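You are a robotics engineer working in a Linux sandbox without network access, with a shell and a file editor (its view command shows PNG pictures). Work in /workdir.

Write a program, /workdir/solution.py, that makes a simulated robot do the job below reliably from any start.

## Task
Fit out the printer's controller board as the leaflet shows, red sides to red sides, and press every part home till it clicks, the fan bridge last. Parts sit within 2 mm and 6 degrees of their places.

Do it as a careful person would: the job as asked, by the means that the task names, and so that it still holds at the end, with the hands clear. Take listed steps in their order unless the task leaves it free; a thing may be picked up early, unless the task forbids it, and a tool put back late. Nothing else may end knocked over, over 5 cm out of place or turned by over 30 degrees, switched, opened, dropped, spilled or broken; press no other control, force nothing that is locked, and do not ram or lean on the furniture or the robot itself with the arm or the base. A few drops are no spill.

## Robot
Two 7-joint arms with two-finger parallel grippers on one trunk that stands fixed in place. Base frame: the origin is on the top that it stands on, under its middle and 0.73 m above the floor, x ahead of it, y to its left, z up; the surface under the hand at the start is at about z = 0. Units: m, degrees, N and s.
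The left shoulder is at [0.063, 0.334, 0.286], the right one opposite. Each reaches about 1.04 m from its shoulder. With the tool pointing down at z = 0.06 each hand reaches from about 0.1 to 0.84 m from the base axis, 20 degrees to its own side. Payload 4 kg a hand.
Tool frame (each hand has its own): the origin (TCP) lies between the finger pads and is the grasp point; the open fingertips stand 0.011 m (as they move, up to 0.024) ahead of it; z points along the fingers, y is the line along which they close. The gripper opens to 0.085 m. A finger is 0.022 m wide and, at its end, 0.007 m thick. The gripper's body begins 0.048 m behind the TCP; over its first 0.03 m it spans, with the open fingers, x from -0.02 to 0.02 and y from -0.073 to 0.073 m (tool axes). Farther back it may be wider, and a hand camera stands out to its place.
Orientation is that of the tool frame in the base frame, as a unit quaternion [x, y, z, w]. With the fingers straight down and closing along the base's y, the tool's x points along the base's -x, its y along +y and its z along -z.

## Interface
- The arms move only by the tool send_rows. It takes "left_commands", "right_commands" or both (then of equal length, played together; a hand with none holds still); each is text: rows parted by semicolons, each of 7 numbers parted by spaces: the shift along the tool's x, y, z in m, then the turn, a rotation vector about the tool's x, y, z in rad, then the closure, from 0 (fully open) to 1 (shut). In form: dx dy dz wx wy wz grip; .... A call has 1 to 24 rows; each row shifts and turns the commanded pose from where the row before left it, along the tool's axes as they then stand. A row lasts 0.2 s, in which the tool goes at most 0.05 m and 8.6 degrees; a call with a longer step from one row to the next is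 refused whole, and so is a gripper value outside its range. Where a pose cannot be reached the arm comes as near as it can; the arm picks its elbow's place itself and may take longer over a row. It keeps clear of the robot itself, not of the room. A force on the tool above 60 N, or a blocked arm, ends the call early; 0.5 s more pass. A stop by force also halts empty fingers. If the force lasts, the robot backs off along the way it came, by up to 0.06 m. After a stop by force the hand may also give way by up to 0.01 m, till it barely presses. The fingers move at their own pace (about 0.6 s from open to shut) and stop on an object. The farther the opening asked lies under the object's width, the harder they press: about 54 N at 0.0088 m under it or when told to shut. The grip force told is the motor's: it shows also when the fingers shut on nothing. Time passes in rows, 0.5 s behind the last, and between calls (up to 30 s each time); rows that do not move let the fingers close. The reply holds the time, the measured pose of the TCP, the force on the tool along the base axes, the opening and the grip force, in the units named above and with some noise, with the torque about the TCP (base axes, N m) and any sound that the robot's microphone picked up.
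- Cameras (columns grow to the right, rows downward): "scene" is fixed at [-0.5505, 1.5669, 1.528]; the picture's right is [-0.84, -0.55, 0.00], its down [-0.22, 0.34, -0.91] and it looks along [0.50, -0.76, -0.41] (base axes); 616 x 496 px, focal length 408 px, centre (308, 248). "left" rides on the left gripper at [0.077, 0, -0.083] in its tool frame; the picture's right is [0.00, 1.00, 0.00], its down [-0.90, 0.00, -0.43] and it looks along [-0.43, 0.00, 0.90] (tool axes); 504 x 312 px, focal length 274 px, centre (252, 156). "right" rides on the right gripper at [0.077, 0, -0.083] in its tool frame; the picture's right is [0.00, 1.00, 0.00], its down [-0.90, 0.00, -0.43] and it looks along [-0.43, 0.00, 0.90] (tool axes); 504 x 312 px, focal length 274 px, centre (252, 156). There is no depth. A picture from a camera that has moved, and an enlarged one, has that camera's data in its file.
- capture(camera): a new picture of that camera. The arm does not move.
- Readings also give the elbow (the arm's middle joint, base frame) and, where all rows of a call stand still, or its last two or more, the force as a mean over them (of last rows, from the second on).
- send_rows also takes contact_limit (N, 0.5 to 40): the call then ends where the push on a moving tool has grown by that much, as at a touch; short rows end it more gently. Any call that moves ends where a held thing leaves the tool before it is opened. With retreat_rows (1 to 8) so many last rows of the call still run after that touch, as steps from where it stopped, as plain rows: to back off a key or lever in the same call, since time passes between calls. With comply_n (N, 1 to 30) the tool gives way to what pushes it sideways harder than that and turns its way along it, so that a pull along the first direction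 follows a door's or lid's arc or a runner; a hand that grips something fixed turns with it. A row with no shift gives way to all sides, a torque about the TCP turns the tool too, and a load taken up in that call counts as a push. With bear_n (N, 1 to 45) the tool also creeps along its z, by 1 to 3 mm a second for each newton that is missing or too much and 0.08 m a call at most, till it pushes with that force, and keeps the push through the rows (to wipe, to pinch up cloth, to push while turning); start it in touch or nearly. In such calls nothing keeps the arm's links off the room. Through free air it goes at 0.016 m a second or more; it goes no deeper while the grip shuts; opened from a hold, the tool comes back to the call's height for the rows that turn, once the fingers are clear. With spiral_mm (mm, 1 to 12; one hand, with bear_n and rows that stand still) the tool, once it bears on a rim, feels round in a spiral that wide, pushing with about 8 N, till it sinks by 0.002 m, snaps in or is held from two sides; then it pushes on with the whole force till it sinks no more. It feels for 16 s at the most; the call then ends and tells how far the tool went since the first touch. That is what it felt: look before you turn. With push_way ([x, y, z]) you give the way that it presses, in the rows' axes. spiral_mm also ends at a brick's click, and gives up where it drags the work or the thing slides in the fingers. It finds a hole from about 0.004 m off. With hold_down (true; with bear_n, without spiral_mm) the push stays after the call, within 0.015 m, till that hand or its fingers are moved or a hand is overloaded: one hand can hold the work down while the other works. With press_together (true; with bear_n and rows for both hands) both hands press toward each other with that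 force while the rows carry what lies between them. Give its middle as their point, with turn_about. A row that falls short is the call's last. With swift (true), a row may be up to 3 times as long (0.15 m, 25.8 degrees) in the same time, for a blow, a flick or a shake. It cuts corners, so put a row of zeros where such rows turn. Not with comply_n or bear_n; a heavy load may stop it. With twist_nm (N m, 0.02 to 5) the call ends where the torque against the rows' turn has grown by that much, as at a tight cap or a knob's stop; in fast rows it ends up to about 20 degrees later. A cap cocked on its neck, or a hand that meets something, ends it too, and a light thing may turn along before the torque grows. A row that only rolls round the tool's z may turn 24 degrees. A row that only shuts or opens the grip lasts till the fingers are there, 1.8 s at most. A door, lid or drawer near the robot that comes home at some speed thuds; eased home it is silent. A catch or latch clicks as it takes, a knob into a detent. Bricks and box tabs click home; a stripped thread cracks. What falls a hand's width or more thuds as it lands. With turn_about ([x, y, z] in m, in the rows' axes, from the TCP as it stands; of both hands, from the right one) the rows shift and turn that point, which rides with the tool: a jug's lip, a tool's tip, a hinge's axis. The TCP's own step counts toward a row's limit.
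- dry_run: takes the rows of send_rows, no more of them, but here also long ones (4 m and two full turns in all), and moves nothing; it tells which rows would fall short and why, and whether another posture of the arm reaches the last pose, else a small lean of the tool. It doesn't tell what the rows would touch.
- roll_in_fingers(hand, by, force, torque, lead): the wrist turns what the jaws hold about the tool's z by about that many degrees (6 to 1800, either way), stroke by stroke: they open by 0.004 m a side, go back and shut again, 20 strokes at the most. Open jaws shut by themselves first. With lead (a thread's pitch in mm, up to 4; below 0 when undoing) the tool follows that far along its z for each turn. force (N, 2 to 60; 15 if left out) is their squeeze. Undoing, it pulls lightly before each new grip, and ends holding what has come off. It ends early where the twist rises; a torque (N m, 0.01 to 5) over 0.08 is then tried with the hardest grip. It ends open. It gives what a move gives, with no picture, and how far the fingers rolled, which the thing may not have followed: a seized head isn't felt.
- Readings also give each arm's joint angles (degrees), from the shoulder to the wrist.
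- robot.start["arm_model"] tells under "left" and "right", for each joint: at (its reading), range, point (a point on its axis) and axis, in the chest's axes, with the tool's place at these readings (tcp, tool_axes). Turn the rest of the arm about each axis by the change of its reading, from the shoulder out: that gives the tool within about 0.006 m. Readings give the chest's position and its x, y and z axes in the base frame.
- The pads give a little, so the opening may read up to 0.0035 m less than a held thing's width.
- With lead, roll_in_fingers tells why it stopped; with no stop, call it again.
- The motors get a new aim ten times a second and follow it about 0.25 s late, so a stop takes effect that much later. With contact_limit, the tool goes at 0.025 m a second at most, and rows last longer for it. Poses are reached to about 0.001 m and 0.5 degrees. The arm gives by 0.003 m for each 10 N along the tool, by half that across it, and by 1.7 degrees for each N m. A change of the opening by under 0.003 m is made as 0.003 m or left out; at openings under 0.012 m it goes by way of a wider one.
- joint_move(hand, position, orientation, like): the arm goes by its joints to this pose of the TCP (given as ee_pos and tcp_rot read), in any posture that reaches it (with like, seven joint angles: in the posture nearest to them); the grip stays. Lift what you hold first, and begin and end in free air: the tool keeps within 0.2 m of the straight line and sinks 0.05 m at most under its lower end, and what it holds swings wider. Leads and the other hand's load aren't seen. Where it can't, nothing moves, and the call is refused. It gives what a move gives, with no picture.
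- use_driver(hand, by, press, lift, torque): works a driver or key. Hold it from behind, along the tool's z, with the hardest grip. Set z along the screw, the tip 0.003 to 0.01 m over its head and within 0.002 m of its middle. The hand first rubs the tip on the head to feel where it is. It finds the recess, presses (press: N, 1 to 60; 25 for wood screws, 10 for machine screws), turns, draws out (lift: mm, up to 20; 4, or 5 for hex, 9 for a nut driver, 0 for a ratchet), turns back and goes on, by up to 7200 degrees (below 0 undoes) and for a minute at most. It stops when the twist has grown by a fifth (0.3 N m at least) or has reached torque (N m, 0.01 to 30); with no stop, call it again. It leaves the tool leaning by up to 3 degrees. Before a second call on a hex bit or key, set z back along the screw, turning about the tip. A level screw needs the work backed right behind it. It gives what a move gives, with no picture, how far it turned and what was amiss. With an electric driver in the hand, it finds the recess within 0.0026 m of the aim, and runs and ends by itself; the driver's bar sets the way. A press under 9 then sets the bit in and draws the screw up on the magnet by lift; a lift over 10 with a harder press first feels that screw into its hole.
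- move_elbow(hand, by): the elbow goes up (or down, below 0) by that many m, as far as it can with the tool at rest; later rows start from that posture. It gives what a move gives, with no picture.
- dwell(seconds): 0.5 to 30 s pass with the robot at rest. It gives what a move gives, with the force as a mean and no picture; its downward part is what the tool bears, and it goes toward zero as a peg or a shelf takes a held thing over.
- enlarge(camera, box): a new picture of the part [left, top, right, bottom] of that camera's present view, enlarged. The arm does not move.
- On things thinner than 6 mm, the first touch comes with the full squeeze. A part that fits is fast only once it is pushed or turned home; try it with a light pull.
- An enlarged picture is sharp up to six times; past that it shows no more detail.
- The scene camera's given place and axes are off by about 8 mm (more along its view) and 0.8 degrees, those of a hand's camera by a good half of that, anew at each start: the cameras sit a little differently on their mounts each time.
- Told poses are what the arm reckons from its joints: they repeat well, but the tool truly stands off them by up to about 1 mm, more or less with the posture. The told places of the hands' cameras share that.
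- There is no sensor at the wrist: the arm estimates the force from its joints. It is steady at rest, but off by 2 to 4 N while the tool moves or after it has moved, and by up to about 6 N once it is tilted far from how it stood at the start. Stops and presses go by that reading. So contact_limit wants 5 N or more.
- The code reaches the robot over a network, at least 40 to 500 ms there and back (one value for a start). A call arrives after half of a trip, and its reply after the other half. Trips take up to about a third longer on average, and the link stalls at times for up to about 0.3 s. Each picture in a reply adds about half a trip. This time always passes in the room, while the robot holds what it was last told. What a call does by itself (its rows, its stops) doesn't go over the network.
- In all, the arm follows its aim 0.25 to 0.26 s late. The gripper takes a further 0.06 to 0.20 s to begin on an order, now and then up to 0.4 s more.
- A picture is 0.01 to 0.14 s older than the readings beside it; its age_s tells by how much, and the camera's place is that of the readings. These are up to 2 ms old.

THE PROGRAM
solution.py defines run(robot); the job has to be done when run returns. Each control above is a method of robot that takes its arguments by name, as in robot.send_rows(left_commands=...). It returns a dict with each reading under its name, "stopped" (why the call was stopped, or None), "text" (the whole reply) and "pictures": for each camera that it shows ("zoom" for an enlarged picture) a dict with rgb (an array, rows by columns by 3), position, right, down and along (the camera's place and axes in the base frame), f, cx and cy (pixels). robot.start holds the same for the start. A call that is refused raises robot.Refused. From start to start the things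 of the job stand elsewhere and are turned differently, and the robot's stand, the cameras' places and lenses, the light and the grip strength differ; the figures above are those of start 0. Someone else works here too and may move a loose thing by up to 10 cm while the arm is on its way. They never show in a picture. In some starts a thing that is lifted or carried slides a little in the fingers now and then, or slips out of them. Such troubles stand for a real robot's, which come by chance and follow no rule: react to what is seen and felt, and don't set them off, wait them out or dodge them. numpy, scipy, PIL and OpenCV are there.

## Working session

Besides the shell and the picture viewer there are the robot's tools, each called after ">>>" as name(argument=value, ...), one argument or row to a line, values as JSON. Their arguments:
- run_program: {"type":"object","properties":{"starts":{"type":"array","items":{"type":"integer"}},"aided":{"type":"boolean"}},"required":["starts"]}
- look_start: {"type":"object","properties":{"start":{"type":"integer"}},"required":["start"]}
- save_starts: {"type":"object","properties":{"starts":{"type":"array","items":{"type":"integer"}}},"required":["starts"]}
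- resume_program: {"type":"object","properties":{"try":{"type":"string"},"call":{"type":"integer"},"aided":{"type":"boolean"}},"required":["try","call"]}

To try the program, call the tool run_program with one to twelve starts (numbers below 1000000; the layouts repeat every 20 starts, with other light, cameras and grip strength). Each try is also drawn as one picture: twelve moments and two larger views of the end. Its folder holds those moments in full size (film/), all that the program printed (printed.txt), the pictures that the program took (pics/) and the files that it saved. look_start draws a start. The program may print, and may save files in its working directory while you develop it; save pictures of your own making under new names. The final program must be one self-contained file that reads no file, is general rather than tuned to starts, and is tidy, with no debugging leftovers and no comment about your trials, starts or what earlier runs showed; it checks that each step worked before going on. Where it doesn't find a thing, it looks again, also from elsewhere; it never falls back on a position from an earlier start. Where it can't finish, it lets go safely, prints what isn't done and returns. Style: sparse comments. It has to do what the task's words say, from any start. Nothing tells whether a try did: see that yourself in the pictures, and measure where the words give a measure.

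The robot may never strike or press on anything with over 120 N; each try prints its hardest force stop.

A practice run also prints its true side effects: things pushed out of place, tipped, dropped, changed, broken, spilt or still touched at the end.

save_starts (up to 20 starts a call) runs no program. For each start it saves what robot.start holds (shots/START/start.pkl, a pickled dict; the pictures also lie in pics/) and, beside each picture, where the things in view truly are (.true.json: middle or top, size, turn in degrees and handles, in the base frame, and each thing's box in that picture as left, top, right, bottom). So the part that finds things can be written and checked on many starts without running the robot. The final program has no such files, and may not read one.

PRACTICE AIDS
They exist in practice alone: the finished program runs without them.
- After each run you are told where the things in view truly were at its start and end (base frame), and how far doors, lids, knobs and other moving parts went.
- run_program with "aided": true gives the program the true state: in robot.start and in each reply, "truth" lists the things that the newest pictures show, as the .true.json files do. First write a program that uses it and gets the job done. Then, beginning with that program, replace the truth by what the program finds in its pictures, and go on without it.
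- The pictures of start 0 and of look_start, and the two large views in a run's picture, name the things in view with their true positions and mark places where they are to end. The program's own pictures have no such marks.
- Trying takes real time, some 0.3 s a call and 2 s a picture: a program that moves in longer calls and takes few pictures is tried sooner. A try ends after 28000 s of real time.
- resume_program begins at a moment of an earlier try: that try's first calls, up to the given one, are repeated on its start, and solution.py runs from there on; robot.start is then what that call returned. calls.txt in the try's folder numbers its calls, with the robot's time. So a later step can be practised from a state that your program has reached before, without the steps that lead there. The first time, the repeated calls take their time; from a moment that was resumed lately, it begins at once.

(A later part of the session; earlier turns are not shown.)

```bash
cd /workdir; ls dev; wc -l dev/[a-z]_*.py; cat dev/i_grasp.py
```

```text
a_geom.py
b_model.py
board.pkl
br.py
build.sh
c_arm.py
cmp.py
col.pkl
colstat.py
d_things.py
dbg.py
driver.pkl
e_edges.py
ed.py
f_colour.py
fitbig.py
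fitboard.py
fitparts.py
fuse.pkl
g_find.py
gt.pkl
gt.py
h_motion.py
held.py
hold.py
i_grasp.py
j_look.py
k_job.py
l_job.py
lg.py
log.txt
mos.py
off.py
old
pk.py
plug.pkl
relay.pkl
replay.py
show.py
sm.sh
st.py
stick.pkl
strip.py
testfind.py
tmp_collect.py
vv.sh
    65 dev/a_geom.py
    88 dev/b_model.py
   127 dev/c_arm.py
    89 dev/d_things.py
   102 dev/e_edges.py
   142 dev/f_colour.py
   246 dev/g_find.py
   235 dev/h_motion.py
   142 dev/i_grasp.py
   196 dev/j_look.py
   266 dev/k_job.py
   239 dev/l_job.py
  1937 total

# ---------------------------------------------------------------- choosing grasps

# Room at each finger on the way in, margin to other things, and the cost of making do with them.
CARE = [(4.5 * MM, 3 * MM, 0.0), (3 * MM, 1.5 * MM, 0.8), (1.8 * MM, 0.7 * MM, 2.5)]
PAD = 11 * MM
FINGER = np.array([(x, y, z) for x in np.linspace(-11, 11, 9) for y, z in ((0, 0), (3.5, 0), (7, 0), (7, -8), (7, -18))]
                  + [(x, y, z) for x in (-11, 11) for y in (0, 7) for z in np.arange(-35, 0, 2.5)]
                  + [(x, y, z) for x in (-7, 0, 7) for y, z in ((10, -7), (12.5, -12), (14.5, -19), (18, -26))]) * MM


def fingers(opening):
    return np.r_[FINGER + [0, opening / 2, 0], FINGER * [1, -1, 1] - [0, opening / 2, 0]]


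def levels(tips, R):
    """The lowest and the highest level of a part that fingertips take up; at the bridge's ends they leave every level free."""
    spread = PAD * abs(R[2, 0]) + (abs(R[2, 1]) > 0.9)
    return tips[..., 2] - spread, (tips[..., 2] + spread) * (np.abs(tips[..., 0]) < 0.055)


class Grasp:
    """The tool's pose in the part's frame, the width held there, and the opening on the way in."""

    def __init__(self, local, width, opening, cost=0.0):
        self.local, self.width, self.opening, self.cost = local, width, opening, cost

    @property
    def level(self):
        return levels(apply(self.local, (0, 0, tip_reach(self.width))), self.local)[1]

    def both_ways(self):
        return [self, Grasp(self.local @ HALF_TURN, self.width, self.opening, self.cost)]


class Ground:
    """Heights of the things round a point, widened by each margin."""
    CELL = 0.7 * MM

    def __init__(self, things, point, part=None):
        half = max(0.075, part.shape.radius + 0.04 if part else 0)
        count = int(2 * half / self.CELL)
        self.corner, eye = point[:2] - half, np.r_[point[:2], 10.0]
        cells = np.indices((count, count)).reshape(2, -1).T * self.CELL + self.corner
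        rays, reach = np.c_[cells, np.zeros(len(cells))] - eye, np.ones(len(cells))
        for shape, T in nearby([t for t in things if t.shape is not MAST], point, 1.5 * half):
            reach = np.minimum(reach, shape.cast(apply(inv(T), eye), rays @ T[:3, :3]).min(0))
        # The robot will not bring its fingers close to its own feet.
        shunned = ball_gap(np.c_[cells, np.tile((0.01, 0), (len(cells), 1))][:, None], np.r_[TRUNK[:1], COLUMNS[::9]]) < SELF_GAP
        height = np.float32(np.where(shunned, 0.1, 10 * (1 - reach))).reshape(count, count)
        disks = [cv2.getStructuringElement(cv2.MORPH_ELLIPSE, (2 * round(m / self.CELL) + 1,) * 2) for _, m, _ in CARE]
        self.heights = np.array([cv2.dilate(height, disk) for disk in disks] + [cv2.erode(height, disks[1])])
        if part:
            hovering = self.headroom(apply(part.pose, part.shape.corners), -1)
            self.heights += hovering if abs(hovering) < 1.5 * MM else 0

    def headroom(self, points, level):
        i, j = np.moveaxis(np.clip((points[..., :2] - self.corner) / self.CELL + 0.5, 0, self.heights.shape[1] - 1).astype(int), -1, 0)
        return (points[..., 2] - self.heights[level][i, j]).min(-1)

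    def fit(self, R, tips, widths):
        """For each place of the fingertips, the cost of the most careful level at which they fit, and that level's room."""
        cost, room = np.full(len(tips), np.inf), np.zeros(len(tips))
        for level, (side, _, price) in enumerate(CARE):
            finger = np.r_[FINGER + [0, side, 0], FINGER[FINGER[:, 1] == 0] + [0, min(side, 2 * MM), 0]]
            both = [(tips + s * widths[:, None] / 2 * R[:, 1])[:, None] + finger * [1, s, 1] @ R.T for s in (-1, 1)]
            free = np.min([self.headroom(points, level) for points in both], 0)
            here = np.where(free > 0.1 * MM, price + 0.3 * ramp(free, 2 * MM, 0), np.inf)
            cost, room = np.minimum(cost, here), np.where(here < cost, side, room)
        return cost, room


def tool_axes(axis, degrees):
    y = np.eye(3)[axis]
    z = turn(y, degrees) @ np.roll(y, 1)
    return np.array([np.cross(y, z), y, z]).T


@functools.cache
def pinches(shape, axis, degrees):
    """Ways to pinch a shape along one of its axes from one side: middles of the fingertips, widths, costs."""
    R, cell = tool_axes(axis, degrees), max(0.6 * MM, shape.radius / 70)
    ranges = [[0.0] if k == axis else np.arange(shape.lo[:, k].min() + cell / 2, shape.hi[:, k].max(), cell) for k in range(3)]
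    cells = np.stack(np.meshgrid(*ranges), -1).reshape(-1, 3)
    covered = ((cells[:, None] >= shape.lo) & (cells[:, None] <= shape.hi) | (np.arange(3) == axis)).all(2)
    flat, covered = cells[covered.any(1)] @ R, covered[covered.any(1)]
    sturdy = np.where((shape.hi - shape.lo).min(1) > 0.9 * MM, 1, 0.35)
    offsets = np.meshgrid(np.arange(-16, 17) * max(MM, np.ptp(flat[:, 0]) / 36), np.arange(2.5, 25, 0.5) * MM)
    aside, deeper = (a.reshape(-1, 1) for a in offsets)
    u, d = shape.middle @ R[:, 0] + aside, flat[:, 2].min() + deeper
    surely, maybe = ((np.abs(flat[:, 0] - u) < PAD + m) & (flat[:, 2] < d + m) for m in (-0.5 * MM, 0.9 * MM))
    faces, areas, middles, depths = [], [], [], []
    for extent in (shape.hi[:, axis], -shape.lo[:, axis]):
        outer = np.where(covered, extent, -1)
        faces.append(np.where(maybe, outer.max(1), -1).max(1))
        touch = (surely & (outer.max(1) > faces[-1][:, None] - 0.6 * MM)) * sturdy[outer.argmax(1)]
        areas.append(touch.sum(1) * (cell / MM) ** 2 + 1e-6)
        depths.append(d[:, 0] - np.where(touch > 0, flat[:, 2], 1).min(1))
        middles.append(touch @ flat[:, [0, 2]] / (touch.sum(1)[:, None] + 1e-6))
    tips, width, area = np.c_[u, (faces[0] - faces[1]) / 2, d] @ R.T, faces[0] + faces[1], np.minimum(*areas)
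    cost = 40 / area + 0.03 * np.abs(middles[0][:, 0] - u[:, 0]) / MM + 0.3 * np.linalg.norm(middles[0] - middles[1], axis=1) / MM
    cost += 5 * ramp(np.minimum(*depths), 3.6 * MM, 2 * MM) + ramp(np.abs(aside[:, 0]), 0.016, 0.06)
    good = (area > 2.5) & (width < 0.06) & (width > 3 * MM)
    return tips[good], width[good], cost[good]


def lean(R):
    return np.degrees(np.arccos(np.clip(-R[2, 2], -1, 1)))


def grasps(part, places, most_lean=50, above=-np.inf, below=np.inf):
    """For each side, the best grasp between two levels of the part that fits at all the places (pose, ground); the cheapest first."""
    found = []
    for axis, degrees in itertools.product(range(3), range(0, 360, 15)):
        R = tool_axes(axis, degrees)
        leans = [lean(T[:3, :3] @ R) for T, _ in places]
        if sum(leans) > most_lean * len(places) ** 0.5 or max(leans) > most_lean or (below < np.inf and R[2, 2] < -0.01):
            continue
        tips, width, cost = pinches(part.shape, axis, degrees)
        lowest, highest = levels(tips, R)
        keep = (lowest > above) & (highest < below)
        tips, width, cost, room = tips[keep], width[keep], cost[keep] + sum((a / 30) ** 2 for a in leans), []
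        if not len(tips):
            continue
        for T, ground in places:
            price, side = ground.fit(T[:3, :3] @ R, apply(T, tips), width)
            cost, room = cost + price, room + [side]
        i = cost.argmin()
        if cost[i] < np.inf:
            opening = width[i] + 2 * min(side[i] for side in room)
            found.append(Grasp(pose(tips[i] - tip_reach(width[i]) * R[:, 2], R), width[i], opening, cost[i]))
    return sorted(found, key=lambda g: g.cost)


def backed(T, distance):
    return T @ pose((0, 0, -distance))


def hands_apart(a, b):
    """Room between two grippers that hold the same part."""
    balls = [hand_balls(g.opening) for g in (a, b)]
    return ball_gap(*(np.c_[apply(g.local, B[:, :3]), B[:, 3]] for g, B in zip((a, b), balls)))
```

```bash
cd /workdir; cat dev/l_job.py; cat /tmp/probe_drop.py; cat dev/st.py
```

```text
# ---------------------------------------------------------------- the job

GIVE, MOST_PUSH = 0.13 * MM, 48
# Beside Trouble, what a picture with nothing to fit in it raises.
SETBACKS = (Trouble, ValueError, IndexError, cv2.error)


def beyond(values, limit):
    return values - np.clip(values, -limit, limit)


class Job(Hands):

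    def __init__(self, robot):
        super().__init__(robot)
        self.done, self.stale, self.setback = [], False, None

    def seat_poses(self, task):
        T = self.board.pose @ pose(np.array(task.place) * MM)
        return [T] if task.name in KEYED else [T, T @ HALF_TURN]

    def seats_for(self, part):
        return self.seat_poses(next(task for task in SEATS if task.name == part.name and task not in self.done))

    def watch(self, hand):
        """Turn the other hand's camera on a held part from where it adds the most to the holder's view; gives the hands that see it."""
        (part, grasp), watcher, tool = self.held[hand], OTHER[hand], self.tool(hand)
        foot, screens = part.pose[:3, 3], [(finger_shape(grasp.width), tool), *nearby(self.standing(), part.middle, 0.1)]

        def worth(azimuth, lean):
            eye = apply(view_pose(foot, 0.25, azimuth, lean), CAMERA[:3, 3])
            return in_sight(part, eye, screens) * (1 - (unit(eye - foot) @ unit(apply(tool, CAMERA[:3, 3]) - foot)) ** 2)

        self.spread(watcher)
        distances = np.array([0.19, 0.25, 0.32, 0.42]) + 0.5 * part.shape.radius
        for azimuth, lean in sorted(itertools.product(range(0, 360, 30), (72, 60, 48, 36)), key=lambda a: -worth(*a)):
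            if self.face(watcher, foot - 0.008 * UP, [azimuth], lean, distances, self.board) is not None:
                debug("watch", azimuth, lean, worth(azimuth, lean))
                return [hand, watcher]
        return [hand]

    def board_views(self, hands, part):
        return [self.register(self.picture(h, part.middle - 0.007 * UP, 0.03 + 1.7 * part.shape.radius)) for h in hands]

    def align(self, hand, cameras, hover):
        """Bring the held part to a pose over its socket, by sight."""
        part, grasp = self.held[hand]
        for height in (0.012, 0, 0, 0):
            self.move(hand, shifted(hover, height * UP) @ grasp.local, 0.005, exact=not height, contact_limit=6)
            before = part.pose
            self.measure(hand, self.board_views(cameras, part), wander=0.2)
            if not height and gap(part.pose, before) < 0.8 * MM and angle(part.pose, before) < 1.5:
                break
        self.move(hand, shifted(hover, -1.5 * MM * UP) @ grasp.local, exact=True)

    def press(self, hand, goal):
        """Push down toward a tool pose, giving way to the sides, till it clicks or will go no farther; then ease off."""
        zero, clicks, aim, extra = self.force(hand), self.clicks, self.tool(hand)[:3, 3], 1
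        for _ in range(40):
            force, ahead = self.force(hand) - zero, goal[:3, 3] - self.tool(hand)[:3, 3]
            debug("  press", -ahead / MM, force, self.clicks - clicks)
            if force[2] > MOST_PUSH or ahead[2] > 4 * MM or extra == 0:
                break
            extra -= self.clicks > clicks
            aside = GIVE * beyond(force, 2.5) + 0.6 * beyond(ahead, 0.6 * MM)
            step = np.r_[0.6 * ahead[:2], -1.3 * MM] if force[2] < 4 else np.r_[aside[:2], -1.8 * MM]
            aim = aim + step
            if self.shift(hand, step):
                return self.clicks > clicks
        self.shift(hand, self.tool(hand)[:3, 3] - aim)
        debug("  eased", (self.tool(hand)[:3, 3] - goal[:3, 3]) / MM, self.force(hand) - zero)
        return self.clicks > clicks

    def insert(self, hand, seat, task):
        """Put the held part in its socket and let go of it there."""
        part, grasp = self.held[hand]
        start, postures = self.reaches(hand, part, seat, grasp, True)
        if not postures:
            raise Trouble(f"the {part.name} cannot be put in as it is held")
        self.travel(hand, start, postures)
        depth = (task.rim - task.place[2]) * MM
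        hover = shifted(seat, UP * (depth + 3 * MM))
        self.move(hand, shifted(hover, 0.012 * UP) @ grasp.local, contact_limit=10)
        cameras = self.watch(hand)
        for proud in (4 * MM, depth - 2 * MM, depth - 1.5 * MM):
            self.align(hand, cameras, hover)
            debug("aligned", part.name, hand, "half-turned" if angle(seat, self.board.pose) > 90 else "")
            clicked = self.press(hand, seat @ grasp.local)
            if clicked:
                break
            self.measure(hand, self.board_views(cameras, part), wander=0.2)
            debug("no click", untwist(inv(seat) @ part.pose) * np.repeat([1000, 57.3], 3))
            if gap(part.pose, seat) < proud and angle(part.pose, seat) < 5:
                break
            self.move(hand, shifted(self.tool(hand), 0.012 * UP), 0.004)
        else:
            raise Trouble(f"the {part.name} does not go in")
        self.record(task, part, clicked)
        self.let_go(hand)
        self.confirm(hand, cameras, part, seat, task)

    def record(self, task, part, home):
        part.loose = not home
        self.done = [t for t in self.done if t != task] + [task] * bool(home)

    def sits(self, cameras, part, seat):
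        """Whether a part is seen at its seat."""
        part.pose, others = seat, nearby(self.standing(part), apply(seat, part.shape.middle), 0.1)
        views = self.board_views(cameras, part)
        fits = [fit_edges(part.shape, shifted(seat, UP * z * MM), views, REACHES[2:], (1, 1, 2, 2, 2, 2), others, 0.2) for z in (0, 2, 4)]
        T, support = max(fits, key=lambda f: f[1] - 15 * gap(f[0], seat))
        debug_fit("seated", part, T, support, views)
        return support > 0.45 and gap(T, seat) < 1.5 * MM and angle(T, seat) < 5

    def confirm(self, hand, cameras, part, seat, task):
        """Look at a part in its socket; press it with the fingertips if it has not clicked or stands proud."""
        seen = self.sits(cameras, part, seat)
        self.line(hand, backed(self.tool(hand), 0.04))
        if seen and task in self.done:
            return
        stance = self.fingertip_stance(part, apply(seat, [UP * part.shape.hi[:, 2].max()]))
        if not stance:
            raise Trouble(f"the {part.name} cannot be pressed")
        hand, T, postures = stance
        self.fingertips_over(hand, shifted(T, 0.005 * UP), postures)
        clicked = self.press(hand, T)
        self.move(hand, backed(T, 0.06))
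        self.record(task, part, clicked or task in self.done)
        self.inspect(part)
        debug("pushed", clicked, untwist(inv(seat) @ part.pose) * np.repeat([1000, 57.3], 3))
        off = min(gap(part.pose, S) / (2 * MM) + angle(part.pose, S) / 12 for S in self.seat_poses(task))
        self.record(task, part, off < (2.6 if task in self.done else 0.8))

    def neighbours(self, shape, T, reach):
        """The loose things within reach of a shape at a pose, the nearest first."""
        gaps = {t: t.shape.distance(apply(inv(t.pose) @ T, shape.corners)).min() for t in self.things if t.loose}
        return sorted((t for t in gaps if gaps[t] < reach), key=gaps.get)

    def cost_without(self, other, part):
        self.things.remove(other)
        cost = self.plan(part, part.pose).cost
        self.things.append(other)
        return cost

    def set_aside(self, part):
        """Move a part to open table; where it is hard to grip, move what hems it in, or drag it."""
        plan = self.plan(part, part.pose)
        for other in self.neighbours(part.shape, part.pose, 0.06) if plan.cost > 10 else ():
            if other is not part and self.cost_without(other, part) + self.plan(other, other.pose).cost < plan.cost:
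                self.inspect(other)
                part, plan = other, self.plan(other, other.pose)
                break
        way = plan.cost > 24 and (plan.cost == np.inf or self.random.random() < 0.5) and self.drag_way(part)
        if way:
            return self.drag(part, *way)
        if plan.cost == np.inf:
            raise Trouble(f"the {part.name} cannot be got at")
        debug("aside", part.name, part.middle, plan.cost, plan.hand, plan.grasp.width, plan.grasp.opening, lean(part.pose @ plan.grasp.local))
        self.pick(part, plan.hand, plan.grasp)
        self.put_down(plan.hand, self.seats_for(part))

    def tidy_hands(self):
        """Bring both hands up and have them empty."""
        for hand in HANDS:
            if self.held[hand] and not self.holds(hand, self.held[hand][1].width):
                self.things.remove(self.held[hand][0])
                self.held[hand], self.stale = None, True
            if self.tool(hand)[2, 3] < 0.08:
                self.line(hand, shifted(self.tool(hand), UP * (0.1 - self.tool(hand)[2, 3])), 0.01)
        for hand in HANDS:
            if self.held[hand]:
                self.put_down(hand, self.seats_for(self.held[hand][0]))

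    def loose(self, name):
        return [t for t in self.things if t.loose and t.name == name]

    def advance(self, task, attempt):
        """Fit a part, or take one step that makes this easier."""
        self.tidy_hands()
        if self.stale or not self.loose(task.name):
            self.survey(elsewhere=not self.stale or attempt % 4 == 3)
            self.stale = False
        seats, parts = self.seat_poses(task), self.loose(task.name)
        # A part that stays missing may lie under the bridge.
        in_the_way = self.neighbours(SHAPES[task.name], seats[0], 0.02) if parts else self.loose("bridge") * (attempt % 3 == 2)
        if not parts + in_the_way:
            raise Trouble(f"no {task.name} is to be seen")
        part = in_the_way[0] if in_the_way else min(parts, key=lambda p: self.plan(p, p.pose, seats).cost)
        for bridge in self.loose("bridge"):
            part = bridge if in_sight(part, part.middle + UP, [(bridge.shape, bridge.pose)]) < 0.7 else part
        self.inspect(part)
        if part.name != task.name or len(in_the_way) > 1:
            return self.set_aside(part)
        cost, hand, grasp, seat = self.plan(part, part.pose, seats)
        if cost >= min(self.plan(part, part.pose).cost + 9 + attempt, 24):
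            return self.set_aside(part)
        debug("plan", task.name, part.middle, round(cost, 1), hand, grasp.width, grasp.opening, lean(part.pose @ grasp.local), seat is None)
        self.pick(part, hand, grasp, seat is not None)
        if seat is None:
            seat, hand = self.hand_over(hand, seats), OTHER[hand]
        self.insert(hand, seat, task)

    def persist(self, step, tries):
        """Repeat a step till it tells that it is done."""
        for attempt in range(tries):
            try:
                if step(attempt):
                    return True
            except SETBACKS as setback:
                debug_trouble(setback)
                self.setback = setback
                self.stale |= isinstance(setback, Lost) or attempt % 4 == 1
        return False

    def fit(self, task):
        return self.persist(lambda attempt: task in self.done or self.advance(task, attempt), 12)

    def finish(self):
        self.tidy_hands()
        for hand in HANDS:
            self.park(hand)
        return True

    def work(self):
        if self.persist(lambda _: self.set_up(), 3):
            for task in SEATS[:-1] * 2:
                self.fit(task)
            if len(self.done) == len(SEATS) - 1:
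                self.fit(SEATS[-1])
        self.persist(lambda _: self.finish(), 3)


def run(robot):
    job = Job(robot)
    job.work()
    missing = ", ".join(task.name for task in SEATS if task not in job.done)
    print(f"Not fitted: {missing}. Last setback: {job.setback}." if missing else "All parts are fitted.")

_ds = debug_survey
def debug_survey(job, views):
    _ds(job, views)
    _pickle.dump([(v.hand, cv2.imencode(".png", v.rgb)[1], v.f, v.centre, v.pose, [(s.lo[0, 1] * 2, P) for s, P in v.fingers], v.gain) for v in views], open(f"pan{_S['n']:03d}.pkl", "wb"))

def probe(j):
    rng = np.random.default_rng(SEED)
    seats = j.seat_poses(SEATS[-1])
    for k, share in enumerate(SHARES):
        try:
            p = j.loose("bridge")[0]
            j.inspect(p)
            cost, hand, grasp, seat = j.plan(p, p.pose, seats)
            j.pick(p, hand, grasp, True)
            home = pose(((0.144, 0.37)[k % 2], j.board.pose[1, 3] + rng.uniform(-0.05, 0.05), 0), turn(UP, rng.uniform(-20, 20)) @ seat[:3, :3])
            T = pose(home[:3, 3] + share * (seat - home)[:3, 3], home[:3, :3])
            start, postures = j.reaches(hand, p, shifted(T, 0.01 * UP), grasp, True)
            j.travel(hand, start, j.choices(hand, start))
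            debug("DROP", k, share, p.pose[:3, 3])
            j.held[hand] = None
            j.set_opening(hand, 0.046)
            j.rest()
            j.move(hand, shifted(j.tool(hand), 0.1 * UP))
            j.things.remove(p)
            j.survey()
        except (Trouble, IndexError) as e:
            debug("TROUBLE", repr(e))
            break
SEED, SHARES = 0, (0, 0, 1, 0.5, 0.3, 0.8, 0.6, 0.3)
"""offline: load(run, call) -> (namespace, job);  cli: st.py RUN CALL probe.py -> solution.py"""
import sys, glob, pickle, base64
def source():
    return "".join(open(f).read() for f in sorted(glob.glob('/workdir/dev/[a-z]_*.py')) + ['/workdir/dev/dbg.py'])
def state(run, call):
    found = None
    with open(f'/workdir/runs/{run}/states.pkl', 'rb') as f:
        while True:
            try: n, s = pickle.load(f)
            except EOFError: return found
            if n <= call: found = s
class Fake:
    offline = True
    start = {}
    class Refused(Exception): pass
def lib():
    import types
    m = types.ModuleType('sol'); open('/tmp/sol_src.py','w').write(source()); exec(compile(source(), '/tmp/sol_src.py', 'exec'), m.__dict__); return m
def load(run, call, m=None):
    m = m or lib()
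    return m, m._restore(Fake(), state(run, call))
if __name__ == '__main__':
    run, call, probe = sys.argv[1], int(sys.argv[2]), sys.argv[3]
    s = base64.b64encode(pickle.dumps(state(run, call))).decode()
    open('/workdir/solution.py', 'w').write(source() + open(probe).read() + f'''

def run(robot):
    import base64
    _S["calls"] = {call}
    probe(_restore(robot, _pickle.loads(base64.b64decode("{s}"))))
''')
```

```bash
cd /workdir; cat dev/k_job.py
```

```text
# ---------------------------------------------------------------- handling parts

APPROACH = 0.06
SLIDES = np.array([twist((x * MM, 0, z * MM, 0, np.radians(a), 0)) for x in range(-8, 9) for z in range(-6, 9) for a in range(-24, 25, 4)])
SMALL_SLIDES = np.array([pose((x * MM, 0, z * MM)) for x, z in ((0, 0), (-1.3, 0), (1.3, 0), (-2.6, 0), (2.6, 0), (0, -1.5), (0, 1.5))])
Plan = collections.namedtuple("Plan", "cost hand grasp seat")


class Hands(Eyes):
    """Picks parts up, hands them over and puts them down."""

    def __init__(self, robot):
        super().__init__(robot)
        self.failures = []

    def reaches(self, hand, part, T, grasp, loaded=False):
        """Postures above a grasp of a part at a pose: drawn back along the fingers, or lifted with the part."""
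        goal = T @ grasp.local
        start = shifted(goal, UP * (APPROACH + part.shape.radius / 2)) if loaded else backed(goal, APPROACH)
        gear = self.gear(hand, grasp.opening, (part, grasp) if loaded else None)
        return start, self.choices(hand, start, (goal, grasp.opening), gear, other=False, but=part)

    def takes(self, hand, part, seats, level):
        """Upright grasps above a level with which a hand can put the part in, each with its seat."""
        ground = Ground(self.standing(part), seats[0][:3, 3])
        return [(g, S) for S in seats for grasp in grasps(part, [(S, ground)], 5, above=level) if abs(grasp.local[1, 1]) > 0.9
                for g in grasp.both_ways() if self.reaches(hand, part, S, g, True)[1]]

    def misgivings(self, hand, goal):
        """The cost of gripping where it has failed before: along the same line, and more with the same hand and pose."""
        alike = [(h, T) for h, T in self.failures if gap(T, goal) < 0.015 and abs(T[:3, 1] @ goal[:3, 1]) > 0.94]
        return sum(3 + 3 * (h == hand and angle(T, goal) < 20) for h, T in alike)

    def plan(self, part, T, seats=()):
        """The best way to pick a part at a pose for one of its seats, if any are given; the plan names a seat if it needs no hand-over."""
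        others, waist = self.standing(part), WAIST[part.name] * MM
        here = T, Ground(others, apply(T, part.shape.middle), Thing(part.name, part.shape, T))
        if seats:
            there, givers = Ground(others, seats[0][:3, 3]), [h for h in HANDS if self.takes(OTHER[h], part, seats, waist + 0.7 * MM)]
            ways = [Plan(g.cost, h, g, S) for S in seats for g in grasps(part, [here, (S, there)], 31, above=waist) for h in HANDS]
            ways += [Plan(g.cost + 3, h, g, None) for g in grasps(part, [here], below=waist - 0.7 * MM) for h in givers]
        else:
            ways = [Plan(g.cost, h, g, None) for g in grasps(part, [here]) for h in HANDS]
        best = Plan(np.inf, None, None, None)
        for cost, hand, grasp, S in sorted(ways, key=lambda w: w.cost):
            for g in grasp.both_ways() if cost < best.cost else ():
                there = [(0,)] if S is None else self.reaches(hand, part, S, g, True)[1]
                here = there and self.reaches(hand, part, T, g)[1]
                if here:
                    total = cost + 0.05 * (here[0][0] + there[0][0]) + (bool(seats) and S is None and g.local[2, 0] > 0)
                    best = min(best, Plan(total + self.misgivings(hand, T @ g.local), hand, g, S), key=lambda p: p.cost)
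        return best

    def open_to(self, hand, width):
        if 0.3 * MM < abs(self.opening(hand) - width) < 4 * MM:
            self.set_opening(hand, width + 9 * MM)
        self.set_opening(hand, width)

    def take_hold(self, hand, part, grasp, firmly, feel=0.0):
        """Go the last stretch to a grasp, and by 'feel' farther to find the ground; stop short of what is touched there, and grip."""
        goal = part.pose @ grasp.local
        self.move(hand, backed(goal, 0.018), 0.005, exact=True, contact_limit=8)
        touched = self.line(hand, backed(goal, -feel), 0.003, contact_limit=6)
        short = -apply(inv(goal), self.tool(hand)[:3, 3])[2]
        debug("touched", hand, bool(touched), feel, short / MM)
        if short > 2.5 * MM:
            raise Trouble(f"something is in the way of the {hand} hand")
        if touched or feel:
            self.line(hand, backed(self.tool(hand), 0.8 * MM + (0 if touched else feel + short)))
        self.set_opening(hand, 0 if firmly else grasp.width - 3 * MM)
        debug("grip", hand, grasp.width, self.opening(hand), self.reply[hand + "_gripper_force"], apply(inv(goal), self.tool(hand)[:3, 3]) * 1000)
        if not self.holds(hand, grasp.width):
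            self.set_opening(hand, grasp.opening)
            raise Trouble(f"the {hand} hand did not get hold of the {part.name}")
        grasp.local = grasp.local @ pose(apply(inv(goal), self.tool(hand)[:3, 3]) * [1, 0, 1])

    def let_go(self, hand):
        grasp, self.held[hand] = self.held[hand][1], None
        self.set_opening(hand, max(grasp.opening, grasp.width + 5 * MM))
        self.move(hand, backed(self.tool(hand), 0.03), 0.008)

    def measure(self, hand, views, wander=0.6):
        """See how the part sits in the fingers, which let it slide and swing only along their pads."""
        part, grasp = self.held[hand]
        shape, others, tool = part.shape, nearby(self.standing(), part.middle, 0.1), self.tool(hand)
        scans = [Scan(view, [t for t in self.standing() if t.name != "wall"], part.middle) for view in views]
        closing, fits = np.abs(grasp.local[:3, 1]), []
        slid = tool @ SLIDES @ inv(grasp.local)
        likely = slid[np.argsort(-sum(scan.score(shape, slid, 0.3, 100) for scan in scans))[:20:4]]
        for start in [*(tool @ SMALL_SLIDES @ inv(grasp.local)), *likely]:
            T, support = fit_edges(shape, start, views, REACHES[2:], np.r_[1.5 - 0.7 * closing, 1 + 2 * closing], others, wander)
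            score = np.mean([scan.score(shape, T[None], 0.3, 400)[0] for scan in scans])
            doubt = min(6 * np.linalg.norm(apply(T, shape.middle) - part.middle) / MM + 3 * angle(T, part.pose), 50)
            fits.append((merit(support, 0.3 * score) - doubt, T, support))
        _, T, support = max(fits, key=lambda f: f[0])
        debug_fit("held", part, T, support, views)
        if support < 0.4:
            raise Trouble(f"the {part.name} is not in the {hand} hand as it should be")
        part.pose, grasp.local = T, inv(T) @ tool

    def close_up(self, hand, part):
        return self.picture(hand, part.middle, 0.015 + 1.9 * part.shape.radius)

    def pick(self, part, hand, grasp, firmly=False):
        start, postures = self.reaches(hand, part, part.pose, grasp)
        self.failures.append((hand, part.pose @ grasp.local))
        self.open_to(hand, grasp.opening)
        self.travel(hand, start, postures)
        try:
            self.move(hand, backed(part.pose @ grasp.local, 0.035), contact_limit=10)
            view, others = self.close_up(hand, part), nearby(self.standing(part), part.middle, 0.05)
            T, _ = fit_edges(part.shape, part.pose, [view, *part.views], REACHES, (2, 2, 2, 4, 4, 4), others)
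            support = fit_edges(part.shape, T, [view], (0.4, 0.3), (0.3, 0.3, 0.3, 1, 1, 1), others)[1]
            debug_fit("pick", part, T, support, [view])
            if support < 0.4 or gap(T, part.pose) > 4 * MM:
                raise Lost(f"the {part.name} has moved")
            part.pose, flat = T, np.ptp(apply(T, part.shape.corners)[:, 2]) < 0.009
            self.take_hold(hand, part, grasp, firmly or part.name == "bridge", 5 * MM * flat)
        except Trouble:
            self.line(hand, start)
            raise
        self.failures.pop()
        self.held[hand] = part, grasp
        self.move(hand, shifted(self.tool(hand), 0.015 * UP), 0.005)
        self.move(hand, shifted(start, 0.015 * UP))
        self.measure(hand, [self.close_up(hand, part)])

    def meetings(self, giver, held, takes):
        """Ways for both hands to hold a part, low ones first: the giver's posture and pose, the taker's posture, grasp and seat."""
        taker, found = OTHER[giver], []
        for trial in range(2500):
            if len(found) >= 24 or (found and trial > 600):
                break
            take, seat = takes[trial % len(takes)]
            a, b = held.local[:3, 2], take.local[:3, 2]
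            across = turn(UP, self.random.normal(0, 30)) @ turn((1, 0, 0), self.random.normal(0, 15)) @ [0, -SIDE[giver], 0]
            roll = self.random.uniform(-180, 180) if a @ b < -0.8 else self.random.normal(0, 25)
            R = turn(across, roll) @ Rotation.align_vectors([across, -UP], [a - b, a + b + 0.01], [np.inf, 1])[0].as_matrix()
            H = pose(self.random.uniform((0.16, -0.2, 0.08), (0.36, 0.2, 0.2 + 0.0003 * min(trial, 800))), R)
            give = self.choices(giver, H @ held.local, (backed(H @ held.local, 0.08), held.opening), other=False)
            goal, gear = H @ take.local, self.gear(taker, take.opening)
            get = give and self.choices(taker, backed(goal, 0.09), (goal, take.opening), gear, other=False)
            for (c1, q1), (c2, q2) in itertools.product(give[:2], get[:2]):
                if ball_gap(arm_balls(giver, q1, self.gear(giver))[0], arm_balls(taker, q2, gear)[0]) > 0.02:
                    over_board = BOARD.distance(apply(inv(self.board.pose), H[None, :3, 3] * [1, 1, 0]))[0] < 0.04
                    found.append((0.4 * c1 + 0.2 * c2 + 35 * H[2, 3] + 1.5 * over_board, q1, H @ held.local, q2, take, seat))
                    break
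        debug("meeting", trial, len(found))
        return [f[1:] for f in sorted(found, key=lambda f: f[0])]

    def hand_over(self, giver, seats):
        taker, (part, held) = OTHER[giver], self.held[giver]
        level = max(held.level + 1.3 * MM, (WAIST[part.name] + 0.7) * MM)
        takes = [(g, S) for g, S in self.takes(taker, part, seats, level) if hands_apart(held, g) > 0]
        if not takes:
            raise Trouble(f"the {part.name} cannot be handed over as it is held")
        meetings = self.meetings(giver, held, takes)
        while True:
            meeting = self.reach(giver, meetings)
            if not meeting:
                raise Trouble("the hands find no place to meet")
            *_, posture, take, seat = meeting
            self.open_to(taker, take.opening)
            if self.reach(taker, [(posture, backed(part.pose @ take.local, 0.09))]):
                break
            meetings = [m for m in meetings if m is not meeting]
        try:
            self.move(taker, backed(part.pose @ take.local, 0.03))
            self.measure(giver, [self.close_up(h, part) for h in (taker, giver)])
            take.local[2, 3] += max(held.level + 1.2 * MM - take.level, 0)
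            self.take_hold(taker, part, take, True)
        except Trouble:
            self.line(taker, backed(self.tool(taker), 0.07))
            raise
        self.held[taker] = part, take
        self.let_go(giver)
        self.move(giver, backed(self.tool(giver), 0.05))
        self.measure(taker, [self.close_up(h, part) for h in (taker, giver)])
        return seat

    def lay_places(self, hand, part, grasp, seats):
        """Poses on free table in which a hand can lay a part down, best those from which it is easy to fit."""
        shape, others, found = part.shape, self.standing(part), []
        turns = np.concatenate(resting_turns(shape))
        pads = apply(grasp.local, fingers(grasp.opening) + UP * tip_reach(grasp.width))
        lowest = (turns[:, 2] @ shape.corners.T).min(1)
        drop = np.maximum(lowest - (turns[:, 2] @ pads.T).min(1), 0) + 0.5 * MM
        costs = drop / (2 * MM) + np.array([lean(R @ grasp.local[:3, :3]) / 30 for R in turns]) ** 2
        for trial in range(4000):
            if len(found) >= 30:
                break
            i = self.random.choice(np.flatnonzero(costs < costs.min() + 0.5 + trial / 1000))
            T = pose((*self.random.uniform((0.11, -0.35), (0.38, 0.3)) + [0, self.board.pose[1, 3]], drop[i] - lowest[i]), turns[i])
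            outline = apply(T, shape.points[::len(shape.points) // 60])
            room = min(t.shape.distance(apply(inv(t.pose), outline)).min() for t in others)
            elsewhere = np.linalg.norm((T - part.pose)[:2, 3]) > shape.radius
            postures = elsewhere and room > 0.035 - 6e-6 * trial and self.reaches(hand, part, T, grasp, True)[1]
            if postures:
                found.append((costs[i] + 0.1 * postures[0][0] + 4 * gap(T, part.pose) - 40 * min(room, 0.06), T))
        rated = []
        for cost, T in sorted(found, key=lambda f: f[0]):
            if sum(c < 99 for c, _ in rated) < 5:
                rated.append((cost + min(self.plan(part, resting(shape, 0, 0)(T[None].copy())[0], seats).cost, 200), T))
        return [T for _, T in sorted(rated, key=lambda f: f[0])]

    def put_down(self, hand, seats):
        part, grasp = self.held[hand]
        self.park(OTHER[hand])
        ways = [(T, *self.reaches(hand, part, T, grasp, True)) for T in self.lay_places(hand, part, grasp, seats)[:6]]
        reached = self.reach(hand, [(q, start, T) for T, start, postures in ways for _, q in postures[:2]])
        T = reached[2] if reached else resting(part.shape, 0, 0)(part.pose[None].copy())[0]
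        debug("lay", part.name, hand, apply(T, part.shape.middle))
        goal = T @ grasp.local
        if self.line(hand, shifted(goal, 0.015 * UP), contact_limit=8) or self.line(hand, goal, 0.003, contact_limit=6):
            self.line(hand, shifted(self.tool(hand), MM * UP))
        part.views = []
        self.let_go(hand)
        self.move(hand, backed(self.tool(hand), 0.04))

    def fingertip_stance(self, part, path, slants=(0,)):
        """A hand, its tool pose and postures, in which the shut fingertips rest on a part and can follow a path over it."""
        ground, relief, found = Ground(self.standing(part), path[0]), Ground([part], path[0]), []
        for slant, yaw, roll in itertools.product(slants, range(0, 360, 30), range(0, 360, 90)):
            R = turn(UP, yaw) @ self.board.pose[:3, :3] @ turn((0, 1, 0), slant) @ DOWN @ turn(UP, roll)
            rise, least = (-relief.headroom(path[0] + fingers(0) @ R.T, level) for level in (2, -1))
            tight = ground.fit(R, path + least * UP, np.zeros(len(path)))[0].max() if rise < 0.012 and (slant or not roll) else np.inf
            first, last = (backed(pose(p + rise * UP, R), tip_reach(0)) for p in (path[0], path[-1]))
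            for hand in HANDS if tight < np.inf else ():
                there, here = (self.choices(hand, backed(T, 0.05), (T, 0), self.gear(hand, 0), False, part) for T in (last, first))
                found += [(tight + slant / self.random.uniform(10, 20) + 0.1 * here[0][0], hand, first, here)] if there and here else []
        return min(found, key=lambda f: f[0])[1:] if found else None

    def fingertips_over(self, hand, T, postures):
        self.set_opening(hand, 0)
        self.travel(hand, backed(T, 0.05), postures)
        self.move(hand, shifted(T, 0.004 * UP), 0.008, exact=True, contact_limit=8)

    def drag_way(self, part):
        """How to draw a part toward more room: the shift, and the stance to begin with."""
        points, others = apply(part.pose, part.shape.points[::5]), self.standing(part)
        top, ways = np.r_[part.middle[:2], points[:, 2].max()], []

        def room(by):
            return min([0.03] + [shape.distance(apply(inv(T), points + by + 2 * MM * UP)).min() for shape, T in nearby(others, top, 0.1)])

        for azimuth in range(0, 360, 20):
            steps = np.arange(0, 0.041, 0.002)[:, None] * turn(UP, azimuth)[:, 0]
            count = np.argmin([room(by) > min(room(0), MM) - 0.3 * MM for by in steps] + [False])
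            for k in {min(count, most) for most in (9, 15, 21)} - {0, 1, 2}:
                cost = min(self.plan(part, shifted(part.pose, steps[k - 1])).cost, 30)
                ways.append((cost + self.random.uniform(0, 2) - 0.1 * k, steps[:k]))
        for (_, steps), ahead in itertools.product(sorted(ways, key=lambda w: w[0])[:12], (0, 0.005, 0.01, 0.015)):
            stance = self.fingertip_stance(part, top + steps + ahead * unit(steps[-1]), (0, 30, 55))
            if stance:
                return steps[-1], *stance
        return None

    def drag(self, part, by, hand, T, postures):
        debug("drag", part.name, hand, T[:3, 3], lean(T), by)
        self.fingertips_over(hand, T, postures)
        self.line(hand, shifted(T, -0.005 * UP), 0.002, contact_limit=7)
        self.line(hand, shifted(self.tool(hand), by), 0.002, bear_n=6, push_way=(-T[2, :3]).tolist(), contact_limit=15)
        part.pose, part.views = shifted(part.pose, (self.tool(hand) - T)[:3, 3] * [1, 1, 0]), []
        self.move(hand, shifted(self.tool(hand), 0.008 * UP))
        self.move(hand, backed(self.tool(hand), 0.06))
```

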